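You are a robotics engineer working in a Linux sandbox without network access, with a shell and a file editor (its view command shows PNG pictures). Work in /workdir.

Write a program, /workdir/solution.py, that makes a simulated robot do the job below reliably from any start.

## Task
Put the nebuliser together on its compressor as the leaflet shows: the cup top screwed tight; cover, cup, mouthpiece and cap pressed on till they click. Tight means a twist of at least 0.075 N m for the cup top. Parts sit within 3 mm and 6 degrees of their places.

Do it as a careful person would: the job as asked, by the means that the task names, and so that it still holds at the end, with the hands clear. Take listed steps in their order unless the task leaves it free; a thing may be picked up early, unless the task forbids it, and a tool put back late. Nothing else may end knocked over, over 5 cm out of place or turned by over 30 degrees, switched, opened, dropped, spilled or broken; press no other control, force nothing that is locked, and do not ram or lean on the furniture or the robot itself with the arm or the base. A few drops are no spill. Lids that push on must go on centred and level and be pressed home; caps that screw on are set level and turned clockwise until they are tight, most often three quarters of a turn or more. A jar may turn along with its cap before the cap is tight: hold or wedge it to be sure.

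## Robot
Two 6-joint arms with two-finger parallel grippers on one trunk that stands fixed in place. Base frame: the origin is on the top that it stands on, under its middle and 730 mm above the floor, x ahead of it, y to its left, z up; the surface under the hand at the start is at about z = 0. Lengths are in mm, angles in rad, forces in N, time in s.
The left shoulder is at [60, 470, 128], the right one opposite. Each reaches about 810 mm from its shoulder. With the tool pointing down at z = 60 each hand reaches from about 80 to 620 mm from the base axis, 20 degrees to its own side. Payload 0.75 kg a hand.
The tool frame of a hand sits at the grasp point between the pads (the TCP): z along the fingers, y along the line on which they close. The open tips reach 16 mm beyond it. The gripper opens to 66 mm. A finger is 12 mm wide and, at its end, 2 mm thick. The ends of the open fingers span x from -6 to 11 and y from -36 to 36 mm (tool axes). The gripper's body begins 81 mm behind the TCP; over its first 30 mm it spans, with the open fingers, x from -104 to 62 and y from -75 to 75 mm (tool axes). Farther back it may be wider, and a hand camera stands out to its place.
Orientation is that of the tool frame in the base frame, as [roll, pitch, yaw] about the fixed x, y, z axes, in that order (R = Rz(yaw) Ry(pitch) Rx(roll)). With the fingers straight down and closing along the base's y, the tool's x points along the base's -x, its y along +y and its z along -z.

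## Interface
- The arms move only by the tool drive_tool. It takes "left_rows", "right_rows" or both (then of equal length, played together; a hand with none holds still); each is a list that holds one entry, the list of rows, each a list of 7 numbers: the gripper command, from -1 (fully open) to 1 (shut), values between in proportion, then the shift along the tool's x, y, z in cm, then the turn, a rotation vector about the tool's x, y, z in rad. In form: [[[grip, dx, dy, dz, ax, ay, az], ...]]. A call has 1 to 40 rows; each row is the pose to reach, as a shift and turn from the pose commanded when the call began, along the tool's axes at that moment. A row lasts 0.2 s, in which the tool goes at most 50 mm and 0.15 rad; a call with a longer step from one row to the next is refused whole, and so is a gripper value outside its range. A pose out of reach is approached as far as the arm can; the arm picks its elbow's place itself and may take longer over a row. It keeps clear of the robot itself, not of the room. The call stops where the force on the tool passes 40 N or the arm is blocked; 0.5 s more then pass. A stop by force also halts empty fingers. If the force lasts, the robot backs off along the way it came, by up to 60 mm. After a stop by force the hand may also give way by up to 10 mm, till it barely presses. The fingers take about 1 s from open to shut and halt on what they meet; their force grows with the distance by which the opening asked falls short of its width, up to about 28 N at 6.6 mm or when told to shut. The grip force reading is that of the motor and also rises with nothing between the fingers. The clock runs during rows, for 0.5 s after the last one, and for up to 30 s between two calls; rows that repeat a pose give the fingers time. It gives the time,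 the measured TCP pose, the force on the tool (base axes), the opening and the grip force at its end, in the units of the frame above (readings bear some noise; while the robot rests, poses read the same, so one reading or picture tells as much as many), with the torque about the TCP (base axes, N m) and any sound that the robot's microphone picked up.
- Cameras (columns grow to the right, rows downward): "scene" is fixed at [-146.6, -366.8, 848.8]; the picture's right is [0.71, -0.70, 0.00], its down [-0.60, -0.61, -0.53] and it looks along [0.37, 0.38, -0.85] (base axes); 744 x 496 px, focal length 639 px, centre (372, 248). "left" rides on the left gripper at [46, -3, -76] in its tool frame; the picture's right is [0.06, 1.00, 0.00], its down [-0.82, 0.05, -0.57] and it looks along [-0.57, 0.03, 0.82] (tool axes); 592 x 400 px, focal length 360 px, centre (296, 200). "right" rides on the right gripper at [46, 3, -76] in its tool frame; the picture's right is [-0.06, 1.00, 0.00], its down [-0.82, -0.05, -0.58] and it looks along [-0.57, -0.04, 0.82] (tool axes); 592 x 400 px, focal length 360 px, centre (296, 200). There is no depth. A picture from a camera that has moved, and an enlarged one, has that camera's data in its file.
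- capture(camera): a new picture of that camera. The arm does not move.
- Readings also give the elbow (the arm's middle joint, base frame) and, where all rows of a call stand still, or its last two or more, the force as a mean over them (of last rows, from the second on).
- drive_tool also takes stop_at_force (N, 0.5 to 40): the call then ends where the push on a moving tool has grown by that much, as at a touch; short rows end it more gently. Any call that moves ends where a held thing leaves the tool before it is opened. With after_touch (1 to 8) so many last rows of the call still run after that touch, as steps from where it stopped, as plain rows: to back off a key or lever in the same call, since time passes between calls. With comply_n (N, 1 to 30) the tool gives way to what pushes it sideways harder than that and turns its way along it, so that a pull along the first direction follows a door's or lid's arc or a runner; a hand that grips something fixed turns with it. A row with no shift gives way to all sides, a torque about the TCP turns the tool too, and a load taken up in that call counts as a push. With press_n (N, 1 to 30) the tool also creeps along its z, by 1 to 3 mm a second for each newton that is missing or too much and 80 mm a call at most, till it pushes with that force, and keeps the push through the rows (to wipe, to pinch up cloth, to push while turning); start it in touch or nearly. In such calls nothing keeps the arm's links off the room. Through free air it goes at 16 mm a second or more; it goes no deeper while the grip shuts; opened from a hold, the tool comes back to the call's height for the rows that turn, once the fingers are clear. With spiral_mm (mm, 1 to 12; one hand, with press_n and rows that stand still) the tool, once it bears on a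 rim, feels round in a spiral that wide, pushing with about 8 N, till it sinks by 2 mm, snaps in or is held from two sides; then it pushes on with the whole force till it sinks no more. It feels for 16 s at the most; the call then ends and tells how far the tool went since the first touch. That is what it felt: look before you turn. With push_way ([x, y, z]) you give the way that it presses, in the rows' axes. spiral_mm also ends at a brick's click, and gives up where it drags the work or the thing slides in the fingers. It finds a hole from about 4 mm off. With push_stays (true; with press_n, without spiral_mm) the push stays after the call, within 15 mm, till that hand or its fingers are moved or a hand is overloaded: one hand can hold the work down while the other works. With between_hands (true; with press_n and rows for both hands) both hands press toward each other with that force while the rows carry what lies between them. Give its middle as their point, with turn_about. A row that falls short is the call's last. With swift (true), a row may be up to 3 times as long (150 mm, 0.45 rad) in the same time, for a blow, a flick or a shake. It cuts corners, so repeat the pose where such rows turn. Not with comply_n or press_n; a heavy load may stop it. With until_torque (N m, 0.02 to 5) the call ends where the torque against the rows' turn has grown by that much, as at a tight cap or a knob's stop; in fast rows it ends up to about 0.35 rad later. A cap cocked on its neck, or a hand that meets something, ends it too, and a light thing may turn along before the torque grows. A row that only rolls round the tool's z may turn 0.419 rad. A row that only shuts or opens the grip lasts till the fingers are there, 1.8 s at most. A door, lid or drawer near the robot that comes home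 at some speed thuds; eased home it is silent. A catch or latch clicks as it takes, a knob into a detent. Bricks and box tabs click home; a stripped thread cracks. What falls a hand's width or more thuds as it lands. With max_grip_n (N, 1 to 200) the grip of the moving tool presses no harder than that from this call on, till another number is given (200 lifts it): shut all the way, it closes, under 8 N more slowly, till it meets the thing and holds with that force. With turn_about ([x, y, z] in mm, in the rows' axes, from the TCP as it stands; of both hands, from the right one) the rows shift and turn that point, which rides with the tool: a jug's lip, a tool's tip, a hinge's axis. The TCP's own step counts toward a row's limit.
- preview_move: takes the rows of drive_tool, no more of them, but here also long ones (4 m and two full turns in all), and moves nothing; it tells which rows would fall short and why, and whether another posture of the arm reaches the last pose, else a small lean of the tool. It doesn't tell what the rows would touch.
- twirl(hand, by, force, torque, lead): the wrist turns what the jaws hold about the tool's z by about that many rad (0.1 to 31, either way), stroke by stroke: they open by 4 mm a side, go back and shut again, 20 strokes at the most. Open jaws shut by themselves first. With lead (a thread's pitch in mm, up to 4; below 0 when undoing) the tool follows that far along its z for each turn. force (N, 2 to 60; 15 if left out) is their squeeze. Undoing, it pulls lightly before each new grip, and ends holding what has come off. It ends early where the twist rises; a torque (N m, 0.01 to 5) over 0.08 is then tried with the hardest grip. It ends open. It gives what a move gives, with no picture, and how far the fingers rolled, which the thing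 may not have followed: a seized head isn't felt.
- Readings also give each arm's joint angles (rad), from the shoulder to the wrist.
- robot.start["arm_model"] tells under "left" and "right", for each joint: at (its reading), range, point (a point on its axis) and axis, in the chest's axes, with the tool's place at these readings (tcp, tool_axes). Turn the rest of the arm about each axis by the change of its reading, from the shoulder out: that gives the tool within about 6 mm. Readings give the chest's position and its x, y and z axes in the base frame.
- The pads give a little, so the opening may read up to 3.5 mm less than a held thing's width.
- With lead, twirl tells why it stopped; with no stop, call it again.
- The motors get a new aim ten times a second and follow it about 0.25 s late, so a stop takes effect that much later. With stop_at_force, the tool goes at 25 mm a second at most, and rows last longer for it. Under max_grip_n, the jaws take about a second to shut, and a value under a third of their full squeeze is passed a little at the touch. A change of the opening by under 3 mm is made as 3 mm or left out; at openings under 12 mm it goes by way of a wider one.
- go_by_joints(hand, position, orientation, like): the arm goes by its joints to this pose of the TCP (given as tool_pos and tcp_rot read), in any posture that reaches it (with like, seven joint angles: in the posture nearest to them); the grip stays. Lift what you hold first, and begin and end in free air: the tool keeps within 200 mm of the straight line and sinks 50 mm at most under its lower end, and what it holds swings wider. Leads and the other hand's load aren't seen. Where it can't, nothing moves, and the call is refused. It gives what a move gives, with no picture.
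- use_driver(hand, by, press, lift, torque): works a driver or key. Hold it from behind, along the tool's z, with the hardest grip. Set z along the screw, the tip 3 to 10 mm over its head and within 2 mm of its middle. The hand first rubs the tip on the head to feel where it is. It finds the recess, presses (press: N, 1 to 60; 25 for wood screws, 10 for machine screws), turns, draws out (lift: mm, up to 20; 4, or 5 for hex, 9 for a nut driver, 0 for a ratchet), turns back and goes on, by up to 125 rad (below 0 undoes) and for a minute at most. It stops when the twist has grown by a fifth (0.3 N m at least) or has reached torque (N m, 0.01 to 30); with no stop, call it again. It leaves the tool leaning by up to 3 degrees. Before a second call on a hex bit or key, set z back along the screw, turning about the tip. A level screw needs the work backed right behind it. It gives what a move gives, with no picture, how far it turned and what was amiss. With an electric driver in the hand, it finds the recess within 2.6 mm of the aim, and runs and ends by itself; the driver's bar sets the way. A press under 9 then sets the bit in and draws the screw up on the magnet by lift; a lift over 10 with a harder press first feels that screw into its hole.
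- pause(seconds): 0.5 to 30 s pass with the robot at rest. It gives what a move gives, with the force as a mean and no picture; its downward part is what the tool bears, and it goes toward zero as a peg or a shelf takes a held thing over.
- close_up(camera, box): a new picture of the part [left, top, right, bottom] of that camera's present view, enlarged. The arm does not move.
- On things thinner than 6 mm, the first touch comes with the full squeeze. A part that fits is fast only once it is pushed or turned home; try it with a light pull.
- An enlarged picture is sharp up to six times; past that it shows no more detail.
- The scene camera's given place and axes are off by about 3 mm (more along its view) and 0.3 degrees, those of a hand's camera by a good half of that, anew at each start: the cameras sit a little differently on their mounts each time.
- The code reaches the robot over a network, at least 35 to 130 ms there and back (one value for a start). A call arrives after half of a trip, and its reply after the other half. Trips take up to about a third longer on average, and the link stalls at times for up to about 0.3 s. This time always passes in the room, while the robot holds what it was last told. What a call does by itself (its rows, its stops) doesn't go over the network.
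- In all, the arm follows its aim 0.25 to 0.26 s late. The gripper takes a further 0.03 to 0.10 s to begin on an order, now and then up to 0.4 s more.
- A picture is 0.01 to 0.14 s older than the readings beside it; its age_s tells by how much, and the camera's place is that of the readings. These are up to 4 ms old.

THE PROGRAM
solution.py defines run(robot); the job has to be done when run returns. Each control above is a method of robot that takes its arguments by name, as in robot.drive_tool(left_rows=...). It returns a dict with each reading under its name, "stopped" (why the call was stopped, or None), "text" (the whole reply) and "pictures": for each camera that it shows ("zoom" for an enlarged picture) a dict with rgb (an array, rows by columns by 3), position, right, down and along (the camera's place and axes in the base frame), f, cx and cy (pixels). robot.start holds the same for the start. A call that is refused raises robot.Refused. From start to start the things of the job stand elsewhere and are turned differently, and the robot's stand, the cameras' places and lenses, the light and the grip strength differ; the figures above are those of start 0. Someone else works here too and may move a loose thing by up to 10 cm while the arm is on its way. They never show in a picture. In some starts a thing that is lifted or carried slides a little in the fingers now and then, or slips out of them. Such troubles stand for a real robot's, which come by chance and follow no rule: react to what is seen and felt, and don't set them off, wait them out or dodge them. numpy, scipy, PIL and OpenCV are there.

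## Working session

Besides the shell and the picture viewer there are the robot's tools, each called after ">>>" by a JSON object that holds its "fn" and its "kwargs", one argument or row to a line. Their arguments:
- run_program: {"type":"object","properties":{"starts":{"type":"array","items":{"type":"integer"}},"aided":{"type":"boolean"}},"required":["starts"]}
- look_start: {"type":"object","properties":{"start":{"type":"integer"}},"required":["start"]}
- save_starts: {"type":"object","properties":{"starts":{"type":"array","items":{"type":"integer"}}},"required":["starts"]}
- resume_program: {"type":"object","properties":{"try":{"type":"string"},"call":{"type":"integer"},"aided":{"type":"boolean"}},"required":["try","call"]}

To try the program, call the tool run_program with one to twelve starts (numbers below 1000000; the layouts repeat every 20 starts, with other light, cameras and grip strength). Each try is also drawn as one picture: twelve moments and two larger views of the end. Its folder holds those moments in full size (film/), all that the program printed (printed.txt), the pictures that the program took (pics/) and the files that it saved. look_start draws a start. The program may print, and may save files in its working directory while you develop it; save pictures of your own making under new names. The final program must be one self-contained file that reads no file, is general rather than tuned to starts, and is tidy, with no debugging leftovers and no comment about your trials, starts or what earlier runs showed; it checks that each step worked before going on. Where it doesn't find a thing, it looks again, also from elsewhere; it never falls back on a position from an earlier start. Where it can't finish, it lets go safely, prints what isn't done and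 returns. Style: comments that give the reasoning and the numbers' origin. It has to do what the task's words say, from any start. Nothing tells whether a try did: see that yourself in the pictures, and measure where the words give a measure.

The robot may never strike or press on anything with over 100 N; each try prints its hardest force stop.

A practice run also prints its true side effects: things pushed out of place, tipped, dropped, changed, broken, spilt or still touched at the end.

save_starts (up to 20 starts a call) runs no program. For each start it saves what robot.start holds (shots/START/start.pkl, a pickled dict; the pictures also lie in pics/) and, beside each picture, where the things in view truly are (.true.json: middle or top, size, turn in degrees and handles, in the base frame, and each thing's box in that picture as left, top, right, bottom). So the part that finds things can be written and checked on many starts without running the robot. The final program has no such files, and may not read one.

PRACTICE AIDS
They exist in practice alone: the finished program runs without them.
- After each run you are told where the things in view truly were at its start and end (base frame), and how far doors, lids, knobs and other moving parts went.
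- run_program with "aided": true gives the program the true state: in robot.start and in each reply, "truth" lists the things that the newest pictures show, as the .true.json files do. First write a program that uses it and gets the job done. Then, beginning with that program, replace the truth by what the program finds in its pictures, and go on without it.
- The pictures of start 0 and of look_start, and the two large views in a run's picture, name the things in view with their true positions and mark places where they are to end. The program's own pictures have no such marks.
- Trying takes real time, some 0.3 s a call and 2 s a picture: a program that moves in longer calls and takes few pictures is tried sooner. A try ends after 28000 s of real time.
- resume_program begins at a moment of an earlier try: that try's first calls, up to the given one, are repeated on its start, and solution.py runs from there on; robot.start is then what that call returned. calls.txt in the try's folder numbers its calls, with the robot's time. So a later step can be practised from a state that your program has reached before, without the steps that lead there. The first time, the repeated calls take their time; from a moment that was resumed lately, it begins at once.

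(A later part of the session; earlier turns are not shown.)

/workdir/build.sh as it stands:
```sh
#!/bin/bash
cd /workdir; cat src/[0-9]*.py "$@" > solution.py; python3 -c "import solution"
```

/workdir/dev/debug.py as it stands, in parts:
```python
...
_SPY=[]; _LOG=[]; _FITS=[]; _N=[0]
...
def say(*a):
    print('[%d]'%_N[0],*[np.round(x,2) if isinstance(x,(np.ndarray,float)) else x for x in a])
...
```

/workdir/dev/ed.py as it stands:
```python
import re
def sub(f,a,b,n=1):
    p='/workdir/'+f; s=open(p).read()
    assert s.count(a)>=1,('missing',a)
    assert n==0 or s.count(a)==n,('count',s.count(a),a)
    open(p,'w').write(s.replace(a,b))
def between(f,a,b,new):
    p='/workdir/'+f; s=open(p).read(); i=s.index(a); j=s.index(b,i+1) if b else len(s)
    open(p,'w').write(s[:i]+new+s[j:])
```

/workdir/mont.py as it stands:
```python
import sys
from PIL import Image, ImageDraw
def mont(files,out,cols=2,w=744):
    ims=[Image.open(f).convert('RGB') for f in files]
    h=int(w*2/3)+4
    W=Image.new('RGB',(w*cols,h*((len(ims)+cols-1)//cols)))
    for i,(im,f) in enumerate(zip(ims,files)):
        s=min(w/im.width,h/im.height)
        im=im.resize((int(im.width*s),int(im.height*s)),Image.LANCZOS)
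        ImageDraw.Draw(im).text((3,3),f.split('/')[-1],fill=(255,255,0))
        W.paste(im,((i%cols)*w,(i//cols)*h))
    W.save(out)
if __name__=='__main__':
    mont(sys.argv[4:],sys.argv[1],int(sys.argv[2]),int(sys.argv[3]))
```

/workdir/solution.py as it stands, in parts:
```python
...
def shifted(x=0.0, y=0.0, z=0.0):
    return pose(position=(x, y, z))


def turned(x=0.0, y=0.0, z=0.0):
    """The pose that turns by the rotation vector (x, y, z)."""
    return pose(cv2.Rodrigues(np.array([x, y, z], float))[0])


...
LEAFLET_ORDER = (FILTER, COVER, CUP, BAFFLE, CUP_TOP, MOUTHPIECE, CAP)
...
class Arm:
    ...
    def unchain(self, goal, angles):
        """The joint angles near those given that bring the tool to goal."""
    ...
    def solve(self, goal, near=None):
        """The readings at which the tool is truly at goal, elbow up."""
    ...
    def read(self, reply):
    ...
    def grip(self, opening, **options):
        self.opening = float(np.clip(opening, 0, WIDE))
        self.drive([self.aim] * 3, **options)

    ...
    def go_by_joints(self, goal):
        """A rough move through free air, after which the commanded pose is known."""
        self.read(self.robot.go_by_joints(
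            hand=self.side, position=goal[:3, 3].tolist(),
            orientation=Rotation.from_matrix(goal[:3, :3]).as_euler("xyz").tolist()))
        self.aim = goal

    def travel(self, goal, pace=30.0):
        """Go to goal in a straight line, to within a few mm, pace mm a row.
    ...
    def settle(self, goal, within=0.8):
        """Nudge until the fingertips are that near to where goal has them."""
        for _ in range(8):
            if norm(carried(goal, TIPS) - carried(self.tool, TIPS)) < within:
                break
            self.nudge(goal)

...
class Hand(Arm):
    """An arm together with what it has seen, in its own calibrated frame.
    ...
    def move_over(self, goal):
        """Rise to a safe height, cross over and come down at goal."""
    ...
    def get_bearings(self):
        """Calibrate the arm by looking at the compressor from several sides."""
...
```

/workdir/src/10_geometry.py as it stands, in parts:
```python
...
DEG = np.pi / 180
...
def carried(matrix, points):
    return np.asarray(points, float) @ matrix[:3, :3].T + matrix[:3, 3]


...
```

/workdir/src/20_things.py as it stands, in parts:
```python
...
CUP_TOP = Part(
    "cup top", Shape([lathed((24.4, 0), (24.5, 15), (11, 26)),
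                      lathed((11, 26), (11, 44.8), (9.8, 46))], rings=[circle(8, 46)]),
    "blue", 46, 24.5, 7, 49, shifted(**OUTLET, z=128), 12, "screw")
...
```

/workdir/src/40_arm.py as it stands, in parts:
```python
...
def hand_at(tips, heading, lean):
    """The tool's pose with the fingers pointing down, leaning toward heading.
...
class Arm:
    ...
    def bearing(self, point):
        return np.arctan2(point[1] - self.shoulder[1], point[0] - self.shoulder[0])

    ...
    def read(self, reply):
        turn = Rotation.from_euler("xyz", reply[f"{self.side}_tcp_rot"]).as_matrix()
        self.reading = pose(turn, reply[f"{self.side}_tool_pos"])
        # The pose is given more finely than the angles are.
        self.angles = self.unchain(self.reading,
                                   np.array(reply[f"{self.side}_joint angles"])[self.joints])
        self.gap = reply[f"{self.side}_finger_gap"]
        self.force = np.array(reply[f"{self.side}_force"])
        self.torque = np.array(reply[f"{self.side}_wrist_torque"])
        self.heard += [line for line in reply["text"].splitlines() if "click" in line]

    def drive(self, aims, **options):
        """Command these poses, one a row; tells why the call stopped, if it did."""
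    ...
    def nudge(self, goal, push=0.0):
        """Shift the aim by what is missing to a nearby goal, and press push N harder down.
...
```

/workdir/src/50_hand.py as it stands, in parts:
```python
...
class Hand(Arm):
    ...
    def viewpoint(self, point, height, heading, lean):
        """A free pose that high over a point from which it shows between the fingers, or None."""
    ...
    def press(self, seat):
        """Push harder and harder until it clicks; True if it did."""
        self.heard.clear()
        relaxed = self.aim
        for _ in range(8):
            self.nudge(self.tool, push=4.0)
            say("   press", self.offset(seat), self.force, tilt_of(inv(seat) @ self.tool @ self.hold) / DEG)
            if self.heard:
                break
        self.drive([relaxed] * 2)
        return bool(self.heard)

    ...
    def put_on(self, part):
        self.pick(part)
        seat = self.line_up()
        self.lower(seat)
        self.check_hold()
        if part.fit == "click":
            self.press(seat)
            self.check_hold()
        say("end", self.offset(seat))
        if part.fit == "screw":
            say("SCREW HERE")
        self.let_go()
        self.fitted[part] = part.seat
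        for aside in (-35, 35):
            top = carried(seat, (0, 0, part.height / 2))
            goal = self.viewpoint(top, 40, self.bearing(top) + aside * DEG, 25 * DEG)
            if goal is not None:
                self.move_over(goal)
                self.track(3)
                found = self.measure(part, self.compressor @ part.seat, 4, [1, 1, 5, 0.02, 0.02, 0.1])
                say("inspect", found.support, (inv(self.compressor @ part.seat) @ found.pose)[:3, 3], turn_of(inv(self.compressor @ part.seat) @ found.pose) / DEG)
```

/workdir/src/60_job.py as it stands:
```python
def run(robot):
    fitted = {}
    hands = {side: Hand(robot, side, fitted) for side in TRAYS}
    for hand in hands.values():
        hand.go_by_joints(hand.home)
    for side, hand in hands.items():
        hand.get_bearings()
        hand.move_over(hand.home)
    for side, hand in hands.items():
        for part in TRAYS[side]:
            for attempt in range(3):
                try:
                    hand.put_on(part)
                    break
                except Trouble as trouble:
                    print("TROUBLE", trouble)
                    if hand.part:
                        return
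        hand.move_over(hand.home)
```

```bash
cd /workdir && sed -n '/plan air/,/^\[165/p' runs/011_start0/printed.txt | cut -c1-110; ls runs/011_start0/*.jpg | xargs -n1 basename | tail -22 | tr '\n' ' '; python3 dev/lag.py 011_start0 left 181 193
```

```text
[34] plan air filter -61.91 -78.71 12.0
[37] spot air filter [238.28 136.83   4.33] 0.2 0.88
[43] at grasp 0.97 [238.5  136.35   4.68] [ 0.22 -0.47  0.35]
[53] gap 17.5
[55] hold 0.96 [-0.39  0.12 -0.17] [-0.02  0.07 -0.01] grip point [ 2.83  0.01 15.52]
[59] hold 0.96 [-0.01  0.    0.  ] [-0.02  0.07 -0.01] grip point [ 2.83  0.02 15.51]
[60] track 0.84 [-0.13  0.02  0.3 ] 0.3
[62]    step [ 0.36  0.28 22.99] 0.21 [ 0.8 -2.2  5.5]
[63]    step [-0.32  0.22 20.1 ] 0.2 [ 0.3 -1.8  4.5]
[64] track 0.88 [ 0.1  -0.47 -0.92] -0.62
[65]    step [-1.76 -0.29 17.98] 0.12 [ 1.  -2.6  4.3]
[66]    step [-1.19 -0.53 17.71] 0.15 [ 0.  -3.5  4.9]
[67]    step [-0.86 -0.5  15.51] 0.15 [ 0.1 -2.5  6. ]
[68]    step [-0.63  0.67 13.38] 0.11 [ 0.6 -2.1  4.9]
[69]    step [-0.46  0.19 11.58] 0.11 [ 0.3 -1.9  5.3]
[70]    step [0.03 0.09 6.85] 0.17 [ 0.1 -0.9  2.3]
[71]    step [0.17 0.17 6.77] 0.1 [-0.7 -1.3  5.6]
[72]    step [0.31 0.04 5.9 ] 0.15 [-0.3 -0.9  5. ]
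[73]    step [ 0.39 -0.1   4.01] 0.26 [ 0.3 -0.8  4.8]
[74]    step [0.47 0.32 1.15] 0.24 [-0.6  0.9  4. ]
[75]    step [0.41 0.28 1.1 ] 0.18 [-1.5  6.1  6.8]
[76]    step [ 0.45 -0.09  1.12] 0.17 [-0.9  2.3 11.2]
[77]    step [ 0.53 -0.1   1.1 ] 0.11 [ 0.5 -0.4 16.4]
[78] hold 0.8 [-0.08 -0.08 -0.1 ] [ 0.12  0.09 -0.03] grip point [ 2.76 -0.06 15.63]
[78] end [ 0.46 -0.19  0.99]
[83] track 0.81 [-0.27  0.35  1.02] 0.4
[84] inspect 0.67 [ 0.2  -0.33  0.  ] [-0.2   0.14 -0.39]
[86] track 0.79 [ 0.09  0.21 -0.22] 0.18
[87] inspect 0.62 [ 0.25 -0.12  0.06] [-0.25  0.32  0.66]
[87] plan filter cover -54.28 -78.74 12.0
[90] spot filter cover [240.05 220.58   4.42] 0.26 0.97
[95] at grasp 0.95 [240.13 220.6    4.51] [0.08 0.03 0.09]
[97] gap 32.9
[99] hold 0.7 [-0.31  0.09 -0.49] [ 1.98  2.59 -0.15] grip point [ 0.43  0.2  14.46]
[103] hold 0.95 [ 0.1  -0.24  0.21] [-3.02 -1.52 -0.26] grip point [ 0.96  0.01 14.13]
[104] track 0.85 [ 0.59 -0.57 -0.58] -0.4
[106]    step [ 0.01 -0.23 23.32] 0.2 [-1.6  6.4  1.3]
[107]    step [ 0.58  0.15 19.67] 0.54 [-0.4 -1.2  4.2]
[108] track 0.9 [-0.05 -0.04  0.16] -0.24
[109]    step [ 0.86 -0.04 17.62] 0.46 [ 0.4 -2.   4.6]
[110]    step [-0.08  0.41 14.91] 0.5 [ 1.  -3.7  4.4]
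[111]    step [-0.19  0.13 12.83] 0.37 [ 0.  -1.8  5.2]
[112]    step [-0.15  0.03 10.74] 0.36 [ 0.3 -1.5  4.7]
[113]    step [-0.36 -0.41  6.  ] 0.15 [ 1.1 -4.3  4.5]
[114]    step [-0.36 -0.41  6.  ] 0.15 [-0.1 -2.2  4.1]
[115]    step [-0.37 -0.11  5.  ] 0.15 [ 0.7 -2.   5.1]
[116]    step [-0.11 -0.05  3.24] 0.1 [ 0.5 -2.7  5.1]
[117]    step [-0.04 -0.2   1.36] 0.09 [ 0.6 -2.9 10. ]
[118]    step [-0.04 -0.2   1.36] 0.09 [ 0.4 -5.3 12.1]
[119]    step [-0.05 -0.33  1.28] 0.34 [ 0.5 -3.1 13.8]
[120]    step [ 0.04 -0.41  1.18] 0.57 [-0.3  4.9  9.2]
[121] hold 0.92 [-0.13  0.25  0.04] [ 0.66  0.33 -0.26] grip point [ 1.04 -0.02 14.08]
[122]    press [-0.17 -0.11  1.25] [ 0.6 -2.  16.5] 0.23
   !! 123 drive_tool ['heard: snap']
[123]    press [-0.38  0.18  0.4 ] [ 0.3 -0.2 16.5] 0.61
[124]    press [-0.51  0.22  0.06] [-0.7  5.9 17.8] 0.88
[125]    press [-0.73  0.79 -3.06] [ 1.7 -2.  21.5] 1.16
[126]    press [-1.24  1.72 -6.83] [ 3.1 -6.8 22.4] 1.77
[127]    press [ -1.74   3.23 -11.15] [ 1.9 -2.1 20.5] 2.44
[128]    press [ -1.77   3.31 -11.14] [  4.8 -15.6  29.2] 2.46
[129]    press [ -1.79   3.29 -11.13] [  2.7 -10.5  31.9] 2.49
[131] hold 0.19 [ 2.29  1.22 -0.41] [ 1.25 -3.32 -0.21] grip point [ 1.69  1.55 14.37]
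[131] end [  0.39   4.62 -11.73]
[136] track 0.9 [-0.36  0.62  0.67] 0.42
[137] inspect 0.93 [-0.36 -0.24 -0.35] [-0.02 -0.04  1.33]
[139] track 0.95 [ 0.03 -0.13 -0.46] -0.03
[140] inspect 0.97 [ 0.26 -0.17 -0.27] [ 0.09 -0.1   0.28]
[140] plan cup -59.67 -69.98 12.0
[143] spot cup [336.43 145.15   3.55] 3.26 0.71
[154] at grasp 0.5 [337.42 144.54   1.37] [ 0.99 -0.6  -2.18]
[158] gap 40.8
[160] hold 0.66 [-0.22 -0.31  1.69] [-0.96 -0.24  0.57] grip point [ 2.38  0.05 13.37]
[164] hold 0.69 [-0.24  0.53  0.25] [ 0.33  0.22 -0.04] grip point [ 2.62  0.06 13.07]
[165] track 0.85 [ 0.25 -0.43  0.04] 0.01
o0084_airfilter.jpg o0086_comp.jpg o0087_airfilter.jpg o0090_filtercover.jpg o0095_filtercover.jpg o0099_filtercover.jpg o0103_filtercover.jpg o0104_comp.jpg o0108_comp.jpg o0121_filtercover.jpg o0131_filtercover.jpg o0136_comp.jpg o0137_filtercover.jpg o0139_comp.jpg o0140_filtercover.jpg o0143_cup.jpg o0154_cup.jpg o0160_cup.jpg o0164_cup.jpg o0165_comp.jpg o0169_comp.jpg o0185_cup.jpg 181 1 dc   0.8   0.8   5.5  -1.2  -6.4   3.8 | dq   1.4  -0.2   8.7  -2.4  -7.5   1.6 | lag   2.1  -3.4  -5.5  -2.3   3.2   7.1
182 1 dc  -0.5   1.3   4.8   1.1  -7.2   2.3 | dq  -0.6   0.6   0.9  -0.1  -5.4   0.7 | lag   2.2  -2.7  -1.6  -1.1   1.4   8.7
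183 1 dc  -0.1   2.5   2.3   1.2  -2.0   1.3 | dq  -0.4   0.8  -1.4   0.8   1.0   6.2 | lag   2.5  -1.1   2.1  -0.6  -1.5   3.9
184 1 dc   0.3   1.9   3.4   0.4  -2.8  -4.8 | dq  -0.0  -0.9   2.2  -0.0  -4.3   0.3 | lag   2.9   1.7   3.3  -0.2  -0.1  -1.2
186 1 dc   0.0   7.9   5.9   4.7   4.2   0.0 | dq  -0.0  -0.0   0.0   0.0  -0.0  -0.0 | lag   2.9   9.6   9.2   4.5   4.1  -1.2
187 1 dc   0.0   7.9   5.9   4.7   4.2   0.0 | dq  -1.2  -3.7   6.2   3.2  -4.5  -1.0 | lag   4.1  21.2   8.9   6.0  12.7  -0.2
188 1 dc   0.0   7.9   5.9   4.4   4.2   0.0 | dq  -0.8   0.9  -1.1   1.9   2.3   0.5 | lag   4.9  28.2  16.0   8.6  14.6  -0.7
189 1 dc   0.0   7.9   5.9   4.3   4.2   0.0 | dq  -2.4   1.5   2.3   7.0  -2.6  -0.5 | lag   7.2  34.6  19.7   5.9  21.5  -0.1
190 1 dc   0.0   7.9   5.9   3.8   4.2   0.0 | dq  -2.8   6.6   1.1   6.8   5.9 -11.2 | lag  10.1  35.8  24.5   2.9  19.7  11.0
191 1 dc  -0.0   7.8   5.9   3.3   3.9   0.0 | dq  -0.3  10.5   2.2   0.9   3.3  -1.8 | lag  10.4  33.1  28.2   5.3  20.3  12.8
192 1 dc  -0.0   7.8   5.8   3.2   3.5   0.0 | dq   0.4   2.3   2.1  -1.3   0.6   0.8 | lag  10.0  38.6  31.9   9.7  23.3  12.1
193 1 dc   0.0   7.8   5.8   3.3   3.4   0.0 | dq  -0.7   0.0  -0.4   1.9   0.5   0.7 | lag  10.7  46.4  38.1  11.1  26.2  11.4
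[[-482.3   -1.8  -85.8 -177.9  -66.7    0.0]
 [-189.1    4.8  229.1  -65.3  185.6    0.0]
 [  -0.0 -518.0 -327.9   -7.9  -31.6   -0.0]]   0.0 -21.4  -7.0   0.0  -1.5   0.0   0.0  12.2   5.0   0.0   0.0   0.0
```

```bash
cd /workdir/runs/011_start0 && python3 ../../mont.py ../../pics/m.png 3 660 o0060_comp.jpg o0064_comp.jpg o0099_filtercover.jpg o0143_cup.jpg o0154_cup.jpg o0160_cup.jpg o0164_cup.jpg o0169_comp.jpg o0185_cup.jpg
```

```text
(no output)
```

View /workdir/pics/m.png

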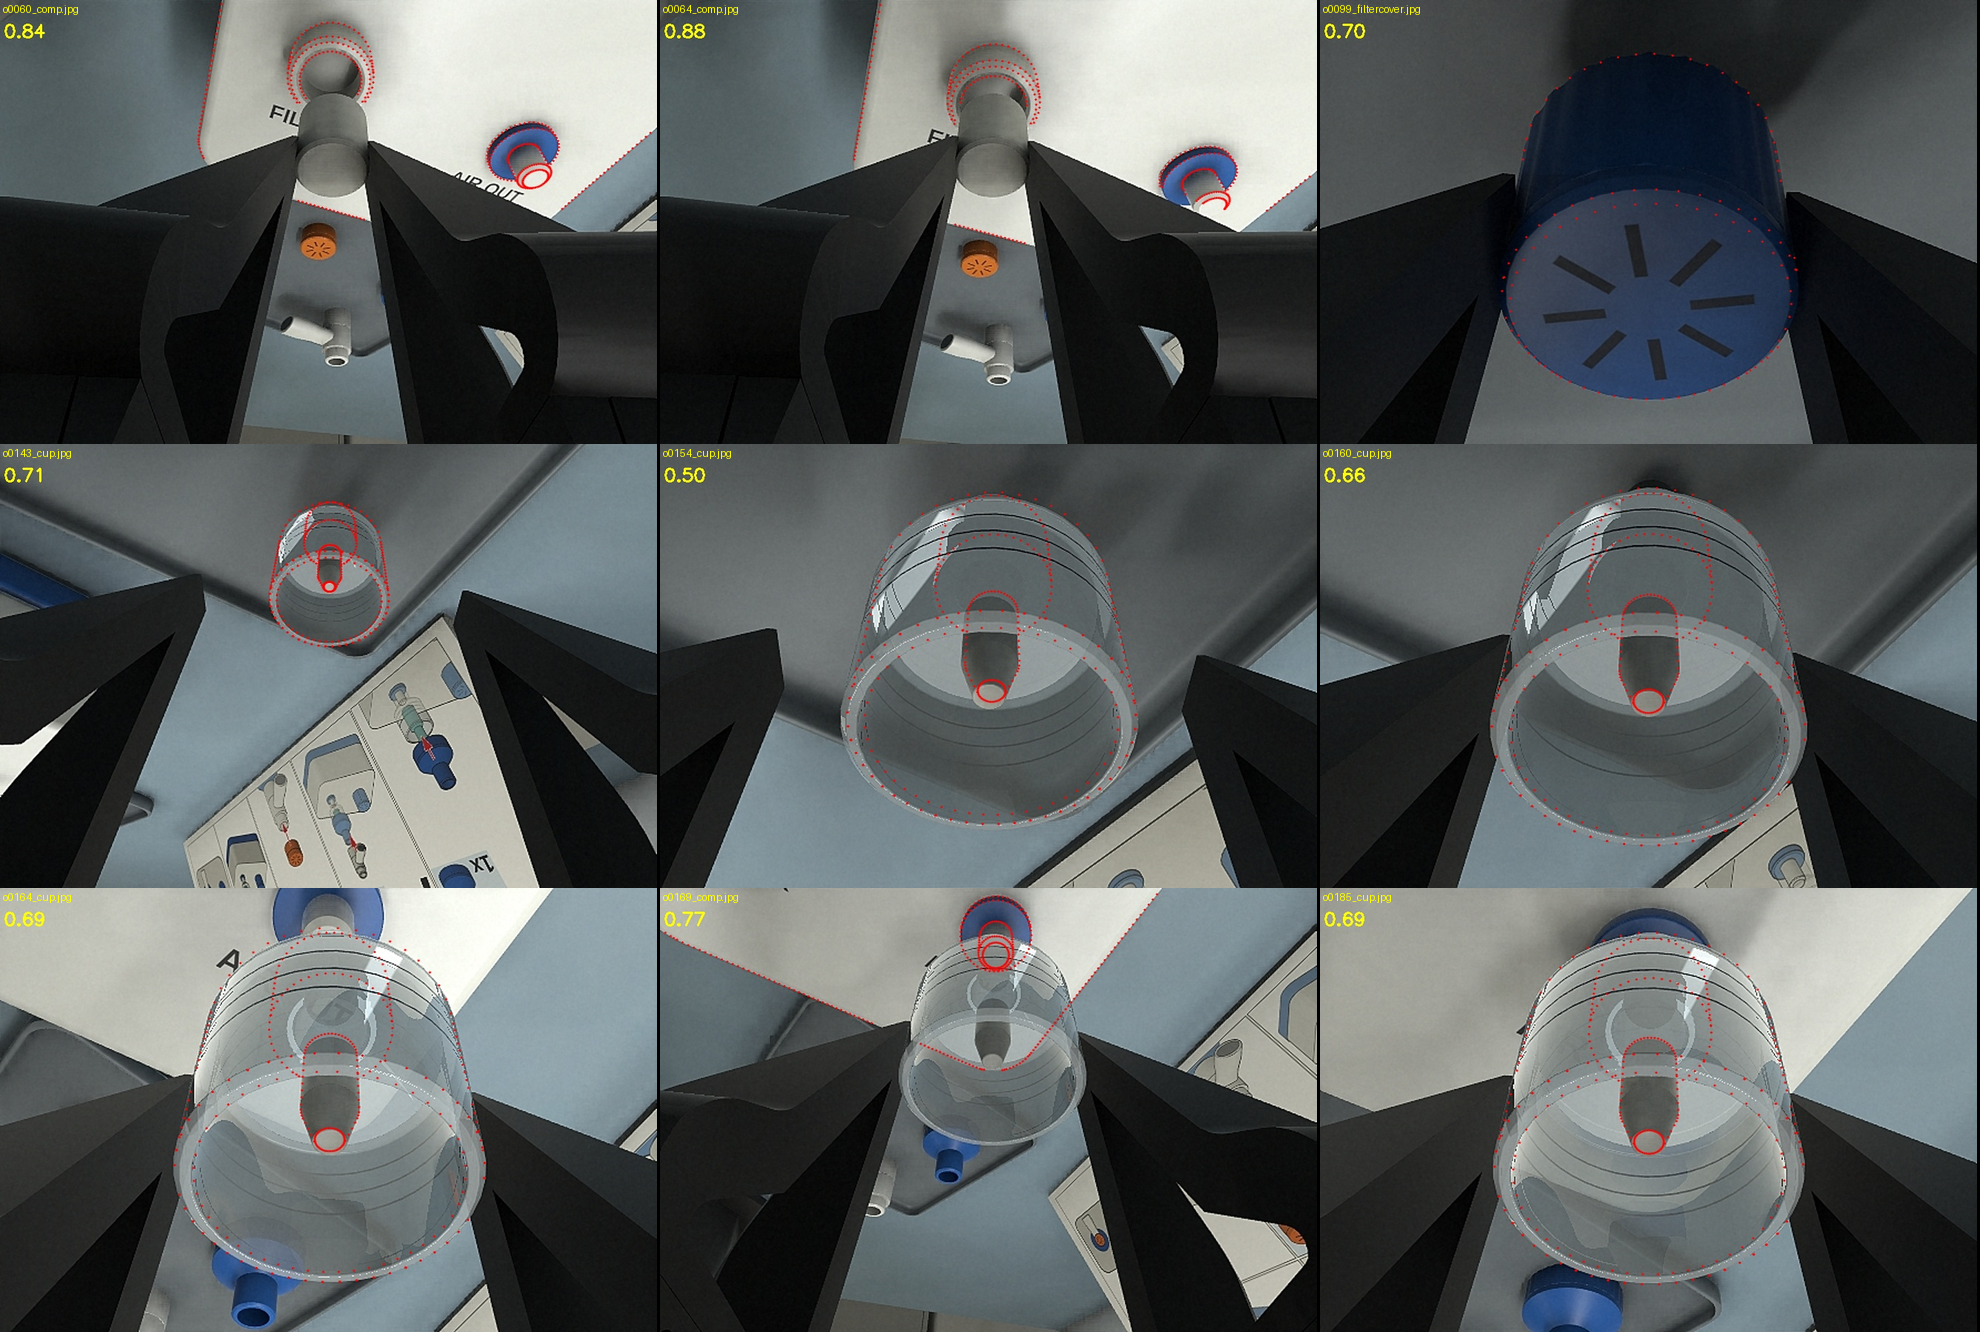

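```bash
cd /workdir && python3 - <<'E'
import sys; sys.path.insert(0,'/workdir/dev')
from ed import *
sub('src/40_arm.py','if "click" in line]','if line.startswith("heard")]')
sub('src/50_hand.py','''        relaxed = self.aim
        for _ in range(8):
            self.nudge(self.tool, push=4.0)
''','''        aims = []
        for _ in range(6):
            aims.append(self.aim)
            self.nudge(self.tool, push=4.0)
''')
sub('src/50_hand.py','self.drive([relaxed] * 2)','self.drive(aims[::-1])')
sub('src/50_hand.py','''        for aside in (-35, 35):
            top = carried(seat, (0, 0, part.height / 2))
            goal = self.viewpoint(top, 40, self.bearing(top) + aside * DEG, 25 * DEG)
''','''        for aside, lean in ((-40, 35), (0, -10), (40, 35)):
            top = carried(seat, (0, 0, part.height / 2))
            goal = self.viewpoint(top, 40, self.bearing(top) + aside * DEG, lean * DEG)
            if aside == 40:
                h = self.bearing(top) + aside * DEG
                goal = hand_at(top + [-70 * np.cos(h), -70 * np.sin(h), 25], h, 42 * DEG)
''')
sub('src/60_job.py','''                    break
''','''                    if part is CUP_TOP:
                        return
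                    break
''')
E
./build.sh dev/debug.py
```

```text
(no output)
```

>>> {"fn": "run_program", "kwargs": {
  "starts": [0],
  "aided": true
}}

```text
start 0: the program ran to its end; ended at 394 s after 343 calls; force stops 0; side effects: none; picture: runs/012_start0/film.png
truly, at the start (base frame, mm): nebuliser compressor middle [207.0, -10.0, 49.0], turned -5.0 degrees; air filter middle [243.0, 144.0, 15.0], turned -87.0 degrees; baffle middle [338.0, 235.0, 29.0], turned -87.0 degrees; filter cover middle [242.0, 228.0, 18.0], turned -87.0 degrees; nebuliser cup middle [340.0, 155.0, 32.0], turned -87.0 degrees; cup top middle [297.0, -217.0, 27.0], turned -110.0 degrees; mouthpiece middle [231.0, -282.0, 29.0], turned -110.0 degrees; valve cap middle [201.0, -174.0, 12.0], turned -105.0 degrees; nebuliser leaflet middle [518.0, -62.0, 133.0], turned -89.0 degrees; filter tray middle [292.0, 188.0, 7.0], turned -87.0 degrees; mouthpiece tray middle [238.0, -238.0, 7.0], turned -110.0 degrees
truly, at the end (base frame, mm): nebuliser compressor middle [207.0, -10.0, 49.0], turned -5.0 degrees; baffle middle [247.0, -14.0, 134.0], turned -96.0 degrees; filter cover middle [163.0, -1.0, 94.0], turned -113.0 degrees; nebuliser cup middle [247.0, -14.0, 112.0], turned -97.0 degrees; cup top middle [247.0, -14.0, 156.0], turned -121.0 degrees; mouthpiece middle [231.0, -282.0, 29.0], turned -110.0 degrees; valve cap middle [201.0, -174.0, 12.0], turned -105.0 degrees; mouthpiece tray middle [238.0, -238.0, 7.0], turned -110.0 degrees; nebuliser leaflet middle [518.0, -62.0, 133.0], turned -89.0 degrees; filter tray middle [293.0, 189.0, 7.0], turned -87.0 degrees
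 5.75] 0.27 [-1.   2.1  2.7]
[272]    step [-0.25  0.29  2.52] 0.33 [ 2.2 -5.9  5.5]
[273]    step [ 0.58 -0.01  0.77] 0.26 [ 3.7 -8.1  9.3]
[274]    step [ 0.8  -0.27  0.77] 0.17 [ 4.8 -9.5 12.2]
[275]    step [ 0.86 -0.45  0.79] 0.41 [  4.  -10.2  13.8]
[276]    step [ 0.86 -0.45  0.79] 0.41 [-3.6  9.1  5.5]
[277] hold 0.98 [-0.36  0.64  0.17] [0.58 0.43 0.03] grip point [ 2.78  0.24 12.22]
[277] end [0.43 0.15 0.96]
[282] track 0.71 [-0.19  0.58  0.35] 0.38
[283] inspect 0.93 [ 0.01 -0.56  0.37] [ 0.49 -0.11  1.85]
[285] track 0.75 [ 0.09 -0.16 -0.05] 0.33
[286] inspect 0.97 [0.28 0.1  0.54] [0.21 0.   0.42]
[289] track 0.71 [ 0.55 -0.26 -0.61] -0.28
[290] inspect 0.94 [0.37 0.09 1.06] [0.25 0.25 0.85]
[295] seek cup top [ 298.76 -217.91    2.04] 0.89
[295] seek mouthpiece None None
[295] seek valve cap [ 203.4  -174.63    3.38] 0.86
[295] plan cup top 76.57 67.55 12.0
[298] spot cup top [ 298.09 -217.38    3.28] -2.01 0.97
[303] at grasp 0.87 [ 297.85 -217.91    3.26] [-0.24 -0.53 -0.02]
[305] gap 47.8
[307] hold 0.84 [0.4  0.05 0.31] [ 0.21 -0.03 -0.14] grip point [ 1.92 -0.26 14.31]
[311] hold 0.93 [ 0.02  0.01 -0.04] [-0.03  0.01 -0.15] grip point [ 1.91 -0.27 14.35]
[312] track 0.67 [-0.11  0.01  0.63] 0.63
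[314]    step [-0.14  0.1  23.13] 0.03 [1.6 6.  5.3]
[315]    step [-0.23 -0.   19.93] 0.09 [3.3 7.2 5.2]
[316] track 0.67 [-0.23 -0.03  0.02] 0.65
[317]    step [-0.63  0.26 18.59] 0.17 [1.5 3.4 4.6]
[318]    step [-0.02  0.47 17.59] 0.03 [1.  0.1 5.2]
[319]    step [ 0.61 -0.52 15.58] 0.11 [1.6 2.7 5.8]
[320]    step [-0.04 -0.38 13.98] 0.08 [2.  3.3 5.8]
[321]    step [-0.18 -0.1  12.38] 0.08 [1.6 2.5 5.7]
[322]    step [ 0.    0.25 10.49] 0.05 [0.2 2.6 6. ]
[323]    step [-0.03  0.68  9.21] 0.16 [0.3 0.7 5.4]
[324]    step [0.29 0.64 6.82] 0.27 [1.5 3.6 6.1]
[325]    step [0.15 0.75 5.1 ] 0.05 [2.7 4.1 4.8]
[326]    step [0.47 1.   4.21] 0.17 [3.  6.4 9.1]
[327]    step [0.42 1.02 4.22] 0.33 [ 4.  10.  13.1]
[328]    step [0.42 1.02 4.12] 0.33 [ 4.7  9.8 14.5]
[329]    step [0.5  0.96 4.12] 0.34 [ 0.   1.5 11. ]
[330] hold 0.9 [0.01 0.13 0.03] [-0.35  0.29  0.5 ] grip point [ 1.73 -0.25 14.36]
[330] end [0.5  1.09 4.16]
[330] SCREW HERE
[335] track 0.54 [0.85 1.16 0.59] 1.25
[336] inspect 0.96 [ 0.22 -0.21  3.21] [ 0.19 -0.32 -1.69]
[338] track 0.74 [ 0.01 -1.01  0.94] 2.19
[339] inspect 0.93 [-0.36 -0.55  2.15] [0.25 0.08 0.  ]
[342] track 0.56 [ 0.19 -0.17  1.2 ] 3.39
[343] inspect 0.95 [-0.17 -0.73  0.47] [0.21 0.96 1.09]
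cpu 31 wall 327
```

```bash
cd /workdir/runs/012_start0 && grep -E "inspect|TROUBLE|!!|press" printed.txt | cut -c1-100; ls o*cup.jpg; python3 ../../mont.py ../../pics/m.png 3 660 $(ls o*cup.jpg | tail -3) o0290_baffle.jpg pics/295_right.png o0312_comp.jpg o0335_comp.jpg o0342_comp.jpg o0343_cuptop.jpg
```

```text
[89] inspect 0.29 [ 0.67  0.53 -4.48] [-0.27  0.04  0.13]
[92] inspect 0.88 [ 0.25 -1.02 -0.29] [-2.1   0.01  0.54]
[96] inspect 0.6 [-0.11  0.07  0.07] [-0.05  0.21  0.62]
   !! 149 drive_tool ['heard: snap']
[149]    press [-1.02  0.98  0.27] [ 1.3 -6.5 16.4] 3.31
[157] inspect 0.97 [-0.24 -0.4  -0.3 ] [-0.12 -0.02 -0.03]
[160] inspect 0.97 [-0.16 -0.08 -0.17] [-0.18  0.25  0.51]
[164] inspect 0.98 [-0.32  0.22  0.14] [-0.01  0.1  -1.88]
[210]    press [ 0.84 -1.18 -0.  ] [ 3.9 -8.8 16.3] 1.16
[211]    press [ 0.72 -1.14 -0.06] [ 1.2  0.4 15.5] 1.19
[212]    press [ 0.58 -0.95 -0.14] [ 1.3 -1.1 21.5] 1.2
   !! 213 drive_tool ['heard: snap']
[213]    press [ 0.59 -1.47 -1.02] [ 3.4 -4.6 21.5] 1.23
[221] inspect 0.71 [-0.27 -1.65 -1.1 ] [-0.64  0.1   2.5 ]
[224] inspect 0.77 [ 0.62 -1.38 -1.46] [-0.87 -0.41  2.49]
[228] inspect 0.63 [ 0.15 -0.01 -0.35] [ 0.97  1.48 -1.76]
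[283] inspect 0.93 [ 0.01 -0.56  0.37] [ 0.49 -0.11  1.85]
[286] inspect 0.97 [0.28 0.1  0.54] [0.21 0.   0.42]
[290] inspect 0.94 [0.37 0.09 1.06] [0.25 0.25 0.85]
[336] inspect 0.96 [ 0.22 -0.21  3.21] [ 0.19 -0.32 -1.69]
[339] inspect 0.93 [-0.36 -0.55  2.15] [0.25 0.08 0.  ]
[343] inspect 0.95 [-0.17 -0.73  0.47] [0.21 0.96 1.09]
o0034_cup.jpg
o0168_cup.jpg
o0173_cup.jpg
o0185_cup.jpg
o0189_cup.jpg
o0209_cup.jpg
o0215_cup.jpg
o0221_cup.jpg
o0224_cup.jpg
o0228_cup.jpgTraceback (most recent call last):
  File "/workdir/runs/012_start0/../../mont.py", line 14, in <module>
    mont(sys.argv[4:],sys.argv[1],int(sys.argv[2]),int(sys.argv[3]))
    ~~~~^^^^^^^^^^^^^^^^^^^^^^^^^^^^^^^^^^^^^^^^^^^^^^^^^^^^^^^^^^^^
  File "/workdir/runs/012_start0/../../mont.py", line 4, in mont
    ims=[Image.open(f).convert('RGB') for f in files]
         ~~~~~~~~~~^^^
    fp = builtins.open(filename, "rb")
FileNotFoundError: [Errno 2] No such file or directory: 'pics/295_right.png'
```

View /workdir/pics/m.png

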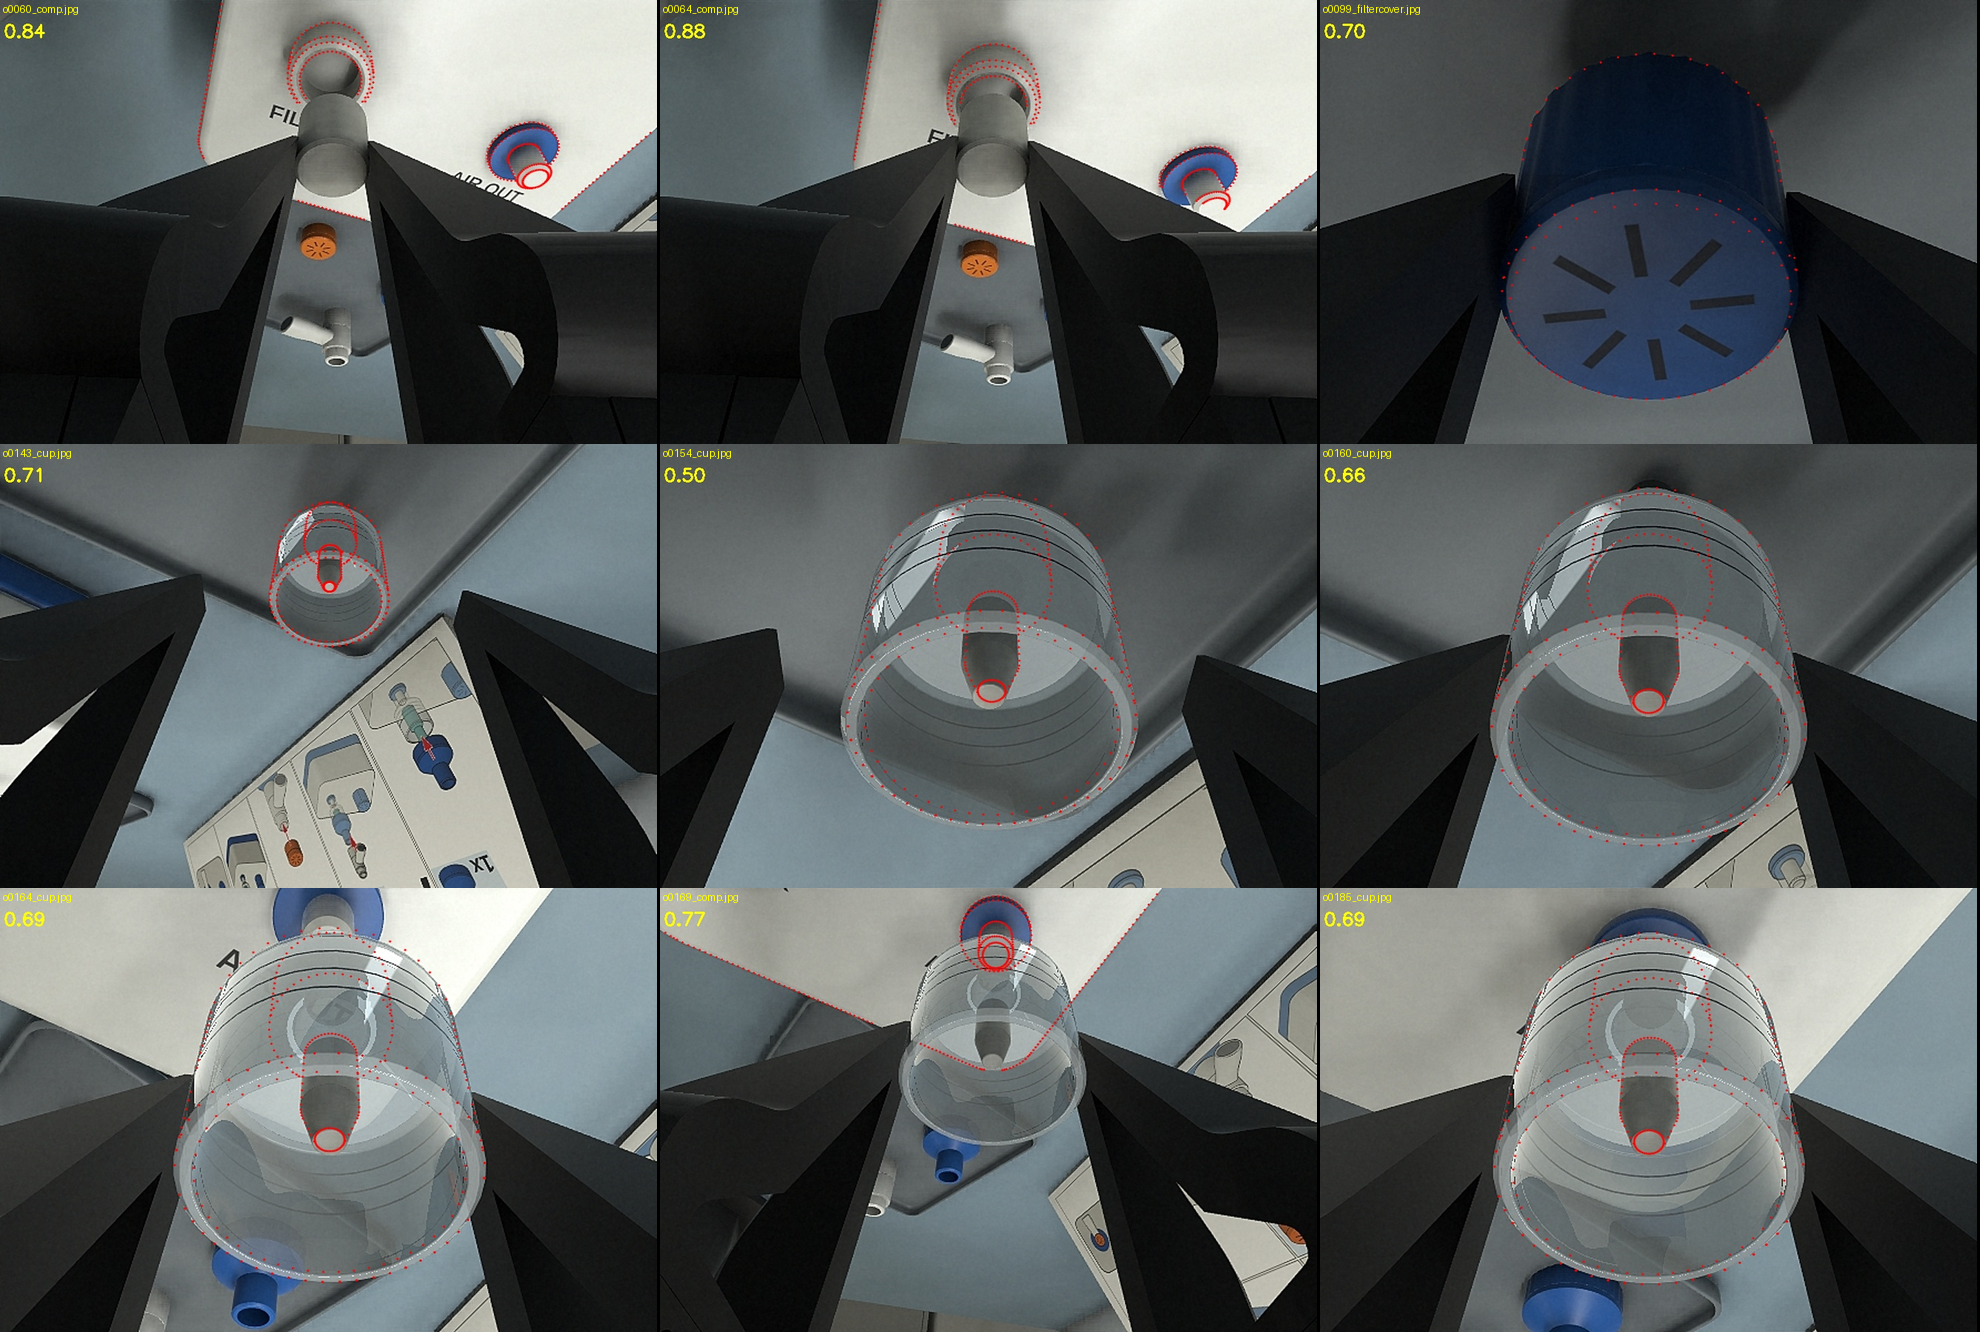

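```bash
cd /workdir/runs/012_start0 && ls pics | grep png | tr '\n' ' ' | cut -c1-300; rm ../../pics/m.png; python3 ../../mont.py ../../pics/m.png 3 600 o0221_cup.jpg o0228_cup.jpg o0290_baffle.jpg o0295_cuptop.jpg o0342_comp.jpg o0343_cuptop.jpg
```

```text
000_left.png 000_right.png 000_scene.png 005_left.png 007_left.png 010_left.png 012_left.png 015_left.png 017_left.png 020_left.png 024_right.png 027_right.png 029_right.png 032_right.png 034_right.png 037_right.png 039_right.png 043_left.png 047_left.png 061_zoom.png 075_zoom.png 080_zoom.png 081_l
```

View /workdir/pics/m.png

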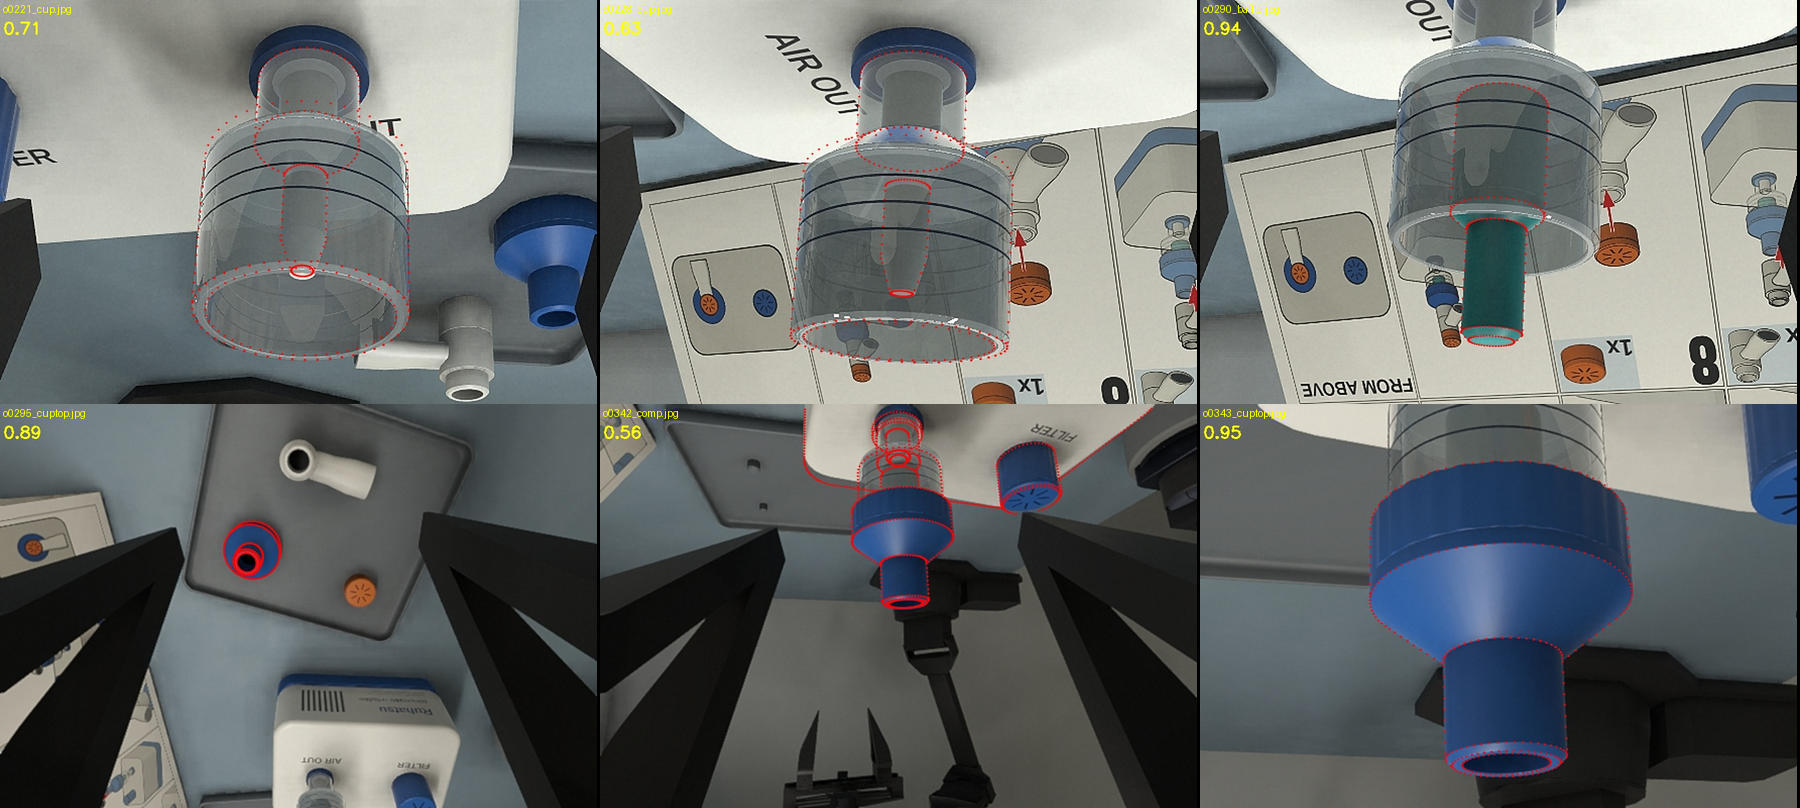

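```bash
cd /workdir && tail -3 runs/012_start0/calls.txt | cut -c1-150; cat > dev/mkresume.py <<'E'
"""usage: mkresume.py RUN BODYFILE : builds solution.py whose run() is the body (def run(robot)), with robot.start restored"""
import sys,pickle,base64,zlib,subprocess,numpy as np
D=pickle.load(open(f'/workdir/runs/{sys.argv[1]}/log.pkl','rb')); st=D['start']
for p in st['pictures'].values(): p['rgb']=np.zeros_like(p['rgb'])
blob=base64.b64encode(zlib.compress(pickle.dumps(st))).decode()
open('/workdir/dev/_res.py','w').write(open(sys.argv[2]).read()+f'''
_body=run
def run(robot):
    import pickle,base64,zlib
    st=pickle.loads(zlib.decompress(base64.b64decode("{blob}")))
    r=robot.pause(seconds=0.5); robot.start={{**st,**{{k:v for k,v in r.items() if k!='pictures'}}}}
    _body(robot)
''')
subprocess.run(['/workdir/build.sh','dev/_res.py','dev/debug.py'])
E
cat >> dev/debug.py <<'E'
def truth(*names,camera='scene'):
    r=_SPY[0].capture(camera=camera)
    return [(t['name'],t['centre'],t['yaw'],t['tilt']) for t in r.get('truth',[]) if t['name'] in names]
E
cat > dev/x_screw.py <<'E'
def run(robot):
    fitted={p:p.seat for p in LEAFLET_ORDER[:4]}; fitted[CUP_TOP]=CUP_TOP.seat@shifted(z=4.5)
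    H=Hand(robot,'right',fitted); H.go_by_joints(shifted(0,-40,80)@H.reading); H.go_by_joints(H.home); H.get_bearings()
    at=H.compressor@fitted[CUP_TOP]
    g=hand_at(carried(at,(0,0,7)),H.bearing(at[:3,3])+150*DEG,0)@shifted(x=2.5)
    say(H.solve(g))
    H.move_over(shifted(z=45)@g); H.travel(shifted(z=4)@g,10); H.settle(g)
    H.grip(54); H.grip(0); say(H.gap,truth('nebuliser cup','cup top'))
    for k in range(21):
        st=H.drive([H.aim@turned(z=.125),H.aim@turned(z=.25)],until_torque=0.2)
        lag=(H.unchain(H.aim,H.angles)-H.angles)*1000
        say(k,float(H.angles[5]),float(lag[5]),H.torque[2],H.force,carried(inv(at)@H.tool,(0,0,15)),st,truth('nebuliser cup','cup top') if k%4==3 or st else '')
        if st: break
    say(truth('nebuliser cup','cup top'))
    H.grip(66)
E
python3 dev/mkresume.py 012_start0 dev/x_screw.py
```

```text
341 393.2 s drive_tool
342 393.3 s capture
343 393.6 s close_up
```

>>> {"fn": "resume_program", "kwargs": {
  "try": "012_start0",
  "call": 343,
  "aided": true
}}

```text
start 0: the program ran to its end; ended at 420 s after 17 calls; force stops 0; side effects: none; picture: runs/013_start0/film.png
truly, at the start (base frame, mm): nebuliser compressor middle [207.0, -10.0, 49.0], turned -5.0 degrees; air filter middle [243.0, 144.0, 15.0], turned -87.0 degrees; baffle middle [338.0, 235.0, 29.0], turned -87.0 degrees; filter cover middle [242.0, 228.0, 18.0], turned -87.0 degrees; nebuliser cup middle [340.0, 155.0, 32.0], turned -87.0 degrees; cup top middle [297.0, -217.0, 27.0], turned -110.0 degrees; mouthpiece middle [231.0, -282.0, 29.0], turned -110.0 degrees; valve cap middle [201.0, -174.0, 12.0], turned -105.0 degrees; nebuliser leaflet middle [518.0, -62.0, 133.0], turned -89.0 degrees; filter tray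 middle [292.0, 188.0, 7.0], turned -87.0 degrees; mouthpiece tray middle [238.0, -238.0, 7.0], turned -110.0 degrees
truly, at the end (base frame, mm): nebuliser compressor middle [207.0, -10.0, 49.0], turned -5.0 degrees; baffle middle [247.0, -14.0, 134.0], turned -96.0 degrees; filter cover middle [163.0, -1.0, 94.0], turned -113.0 degrees; nebuliser cup middle [247.0, -14.0, 112.0], turned -97.0 degrees; cup top middle [247.0, -14.0, 156.0], turned -121.0 degrees; valve cap middle [201.0, -174.0, 12.0], turned -105.0 degrees; filter tray middle [293.0, 189.0, 7.0], turned -87.0 degrees; mouthpiece tray middle [238.0, -238.0, 7.0], turned -110.0 degrees; nebuliser leaflet middle [518.0, -62.0, 133.0], turned -89.0 degrees
Traceback (most recent call last):
  File "solution.py", line 1186, in run
    try: _run(_Spy(robot))
         ~~~~^^^^^^^^^^^^^
  File "solution.py", line 1139, in run
    _body(robot)
    ~~~~~^^^^^^^
  File "solution.py", line 1120, in run
    H=Hand(robot,'right',fitted); H.go_by_joints(shifted(0,-40,80)@H.reading); H.go_by_joints(H.home); H.get_bearings()
                                                                                                       ~~~~~~~~~~~~~~^^
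  File "solution.py", line 857, in get_bearings
    view = self.seek_compressor()
  File "solution.py", line 853, in seek_compressor
    raise Trouble("the compressor is not to be seen")
<run_path>.Trouble: the compressor is not to be seen
cpu 4 wall 21
```

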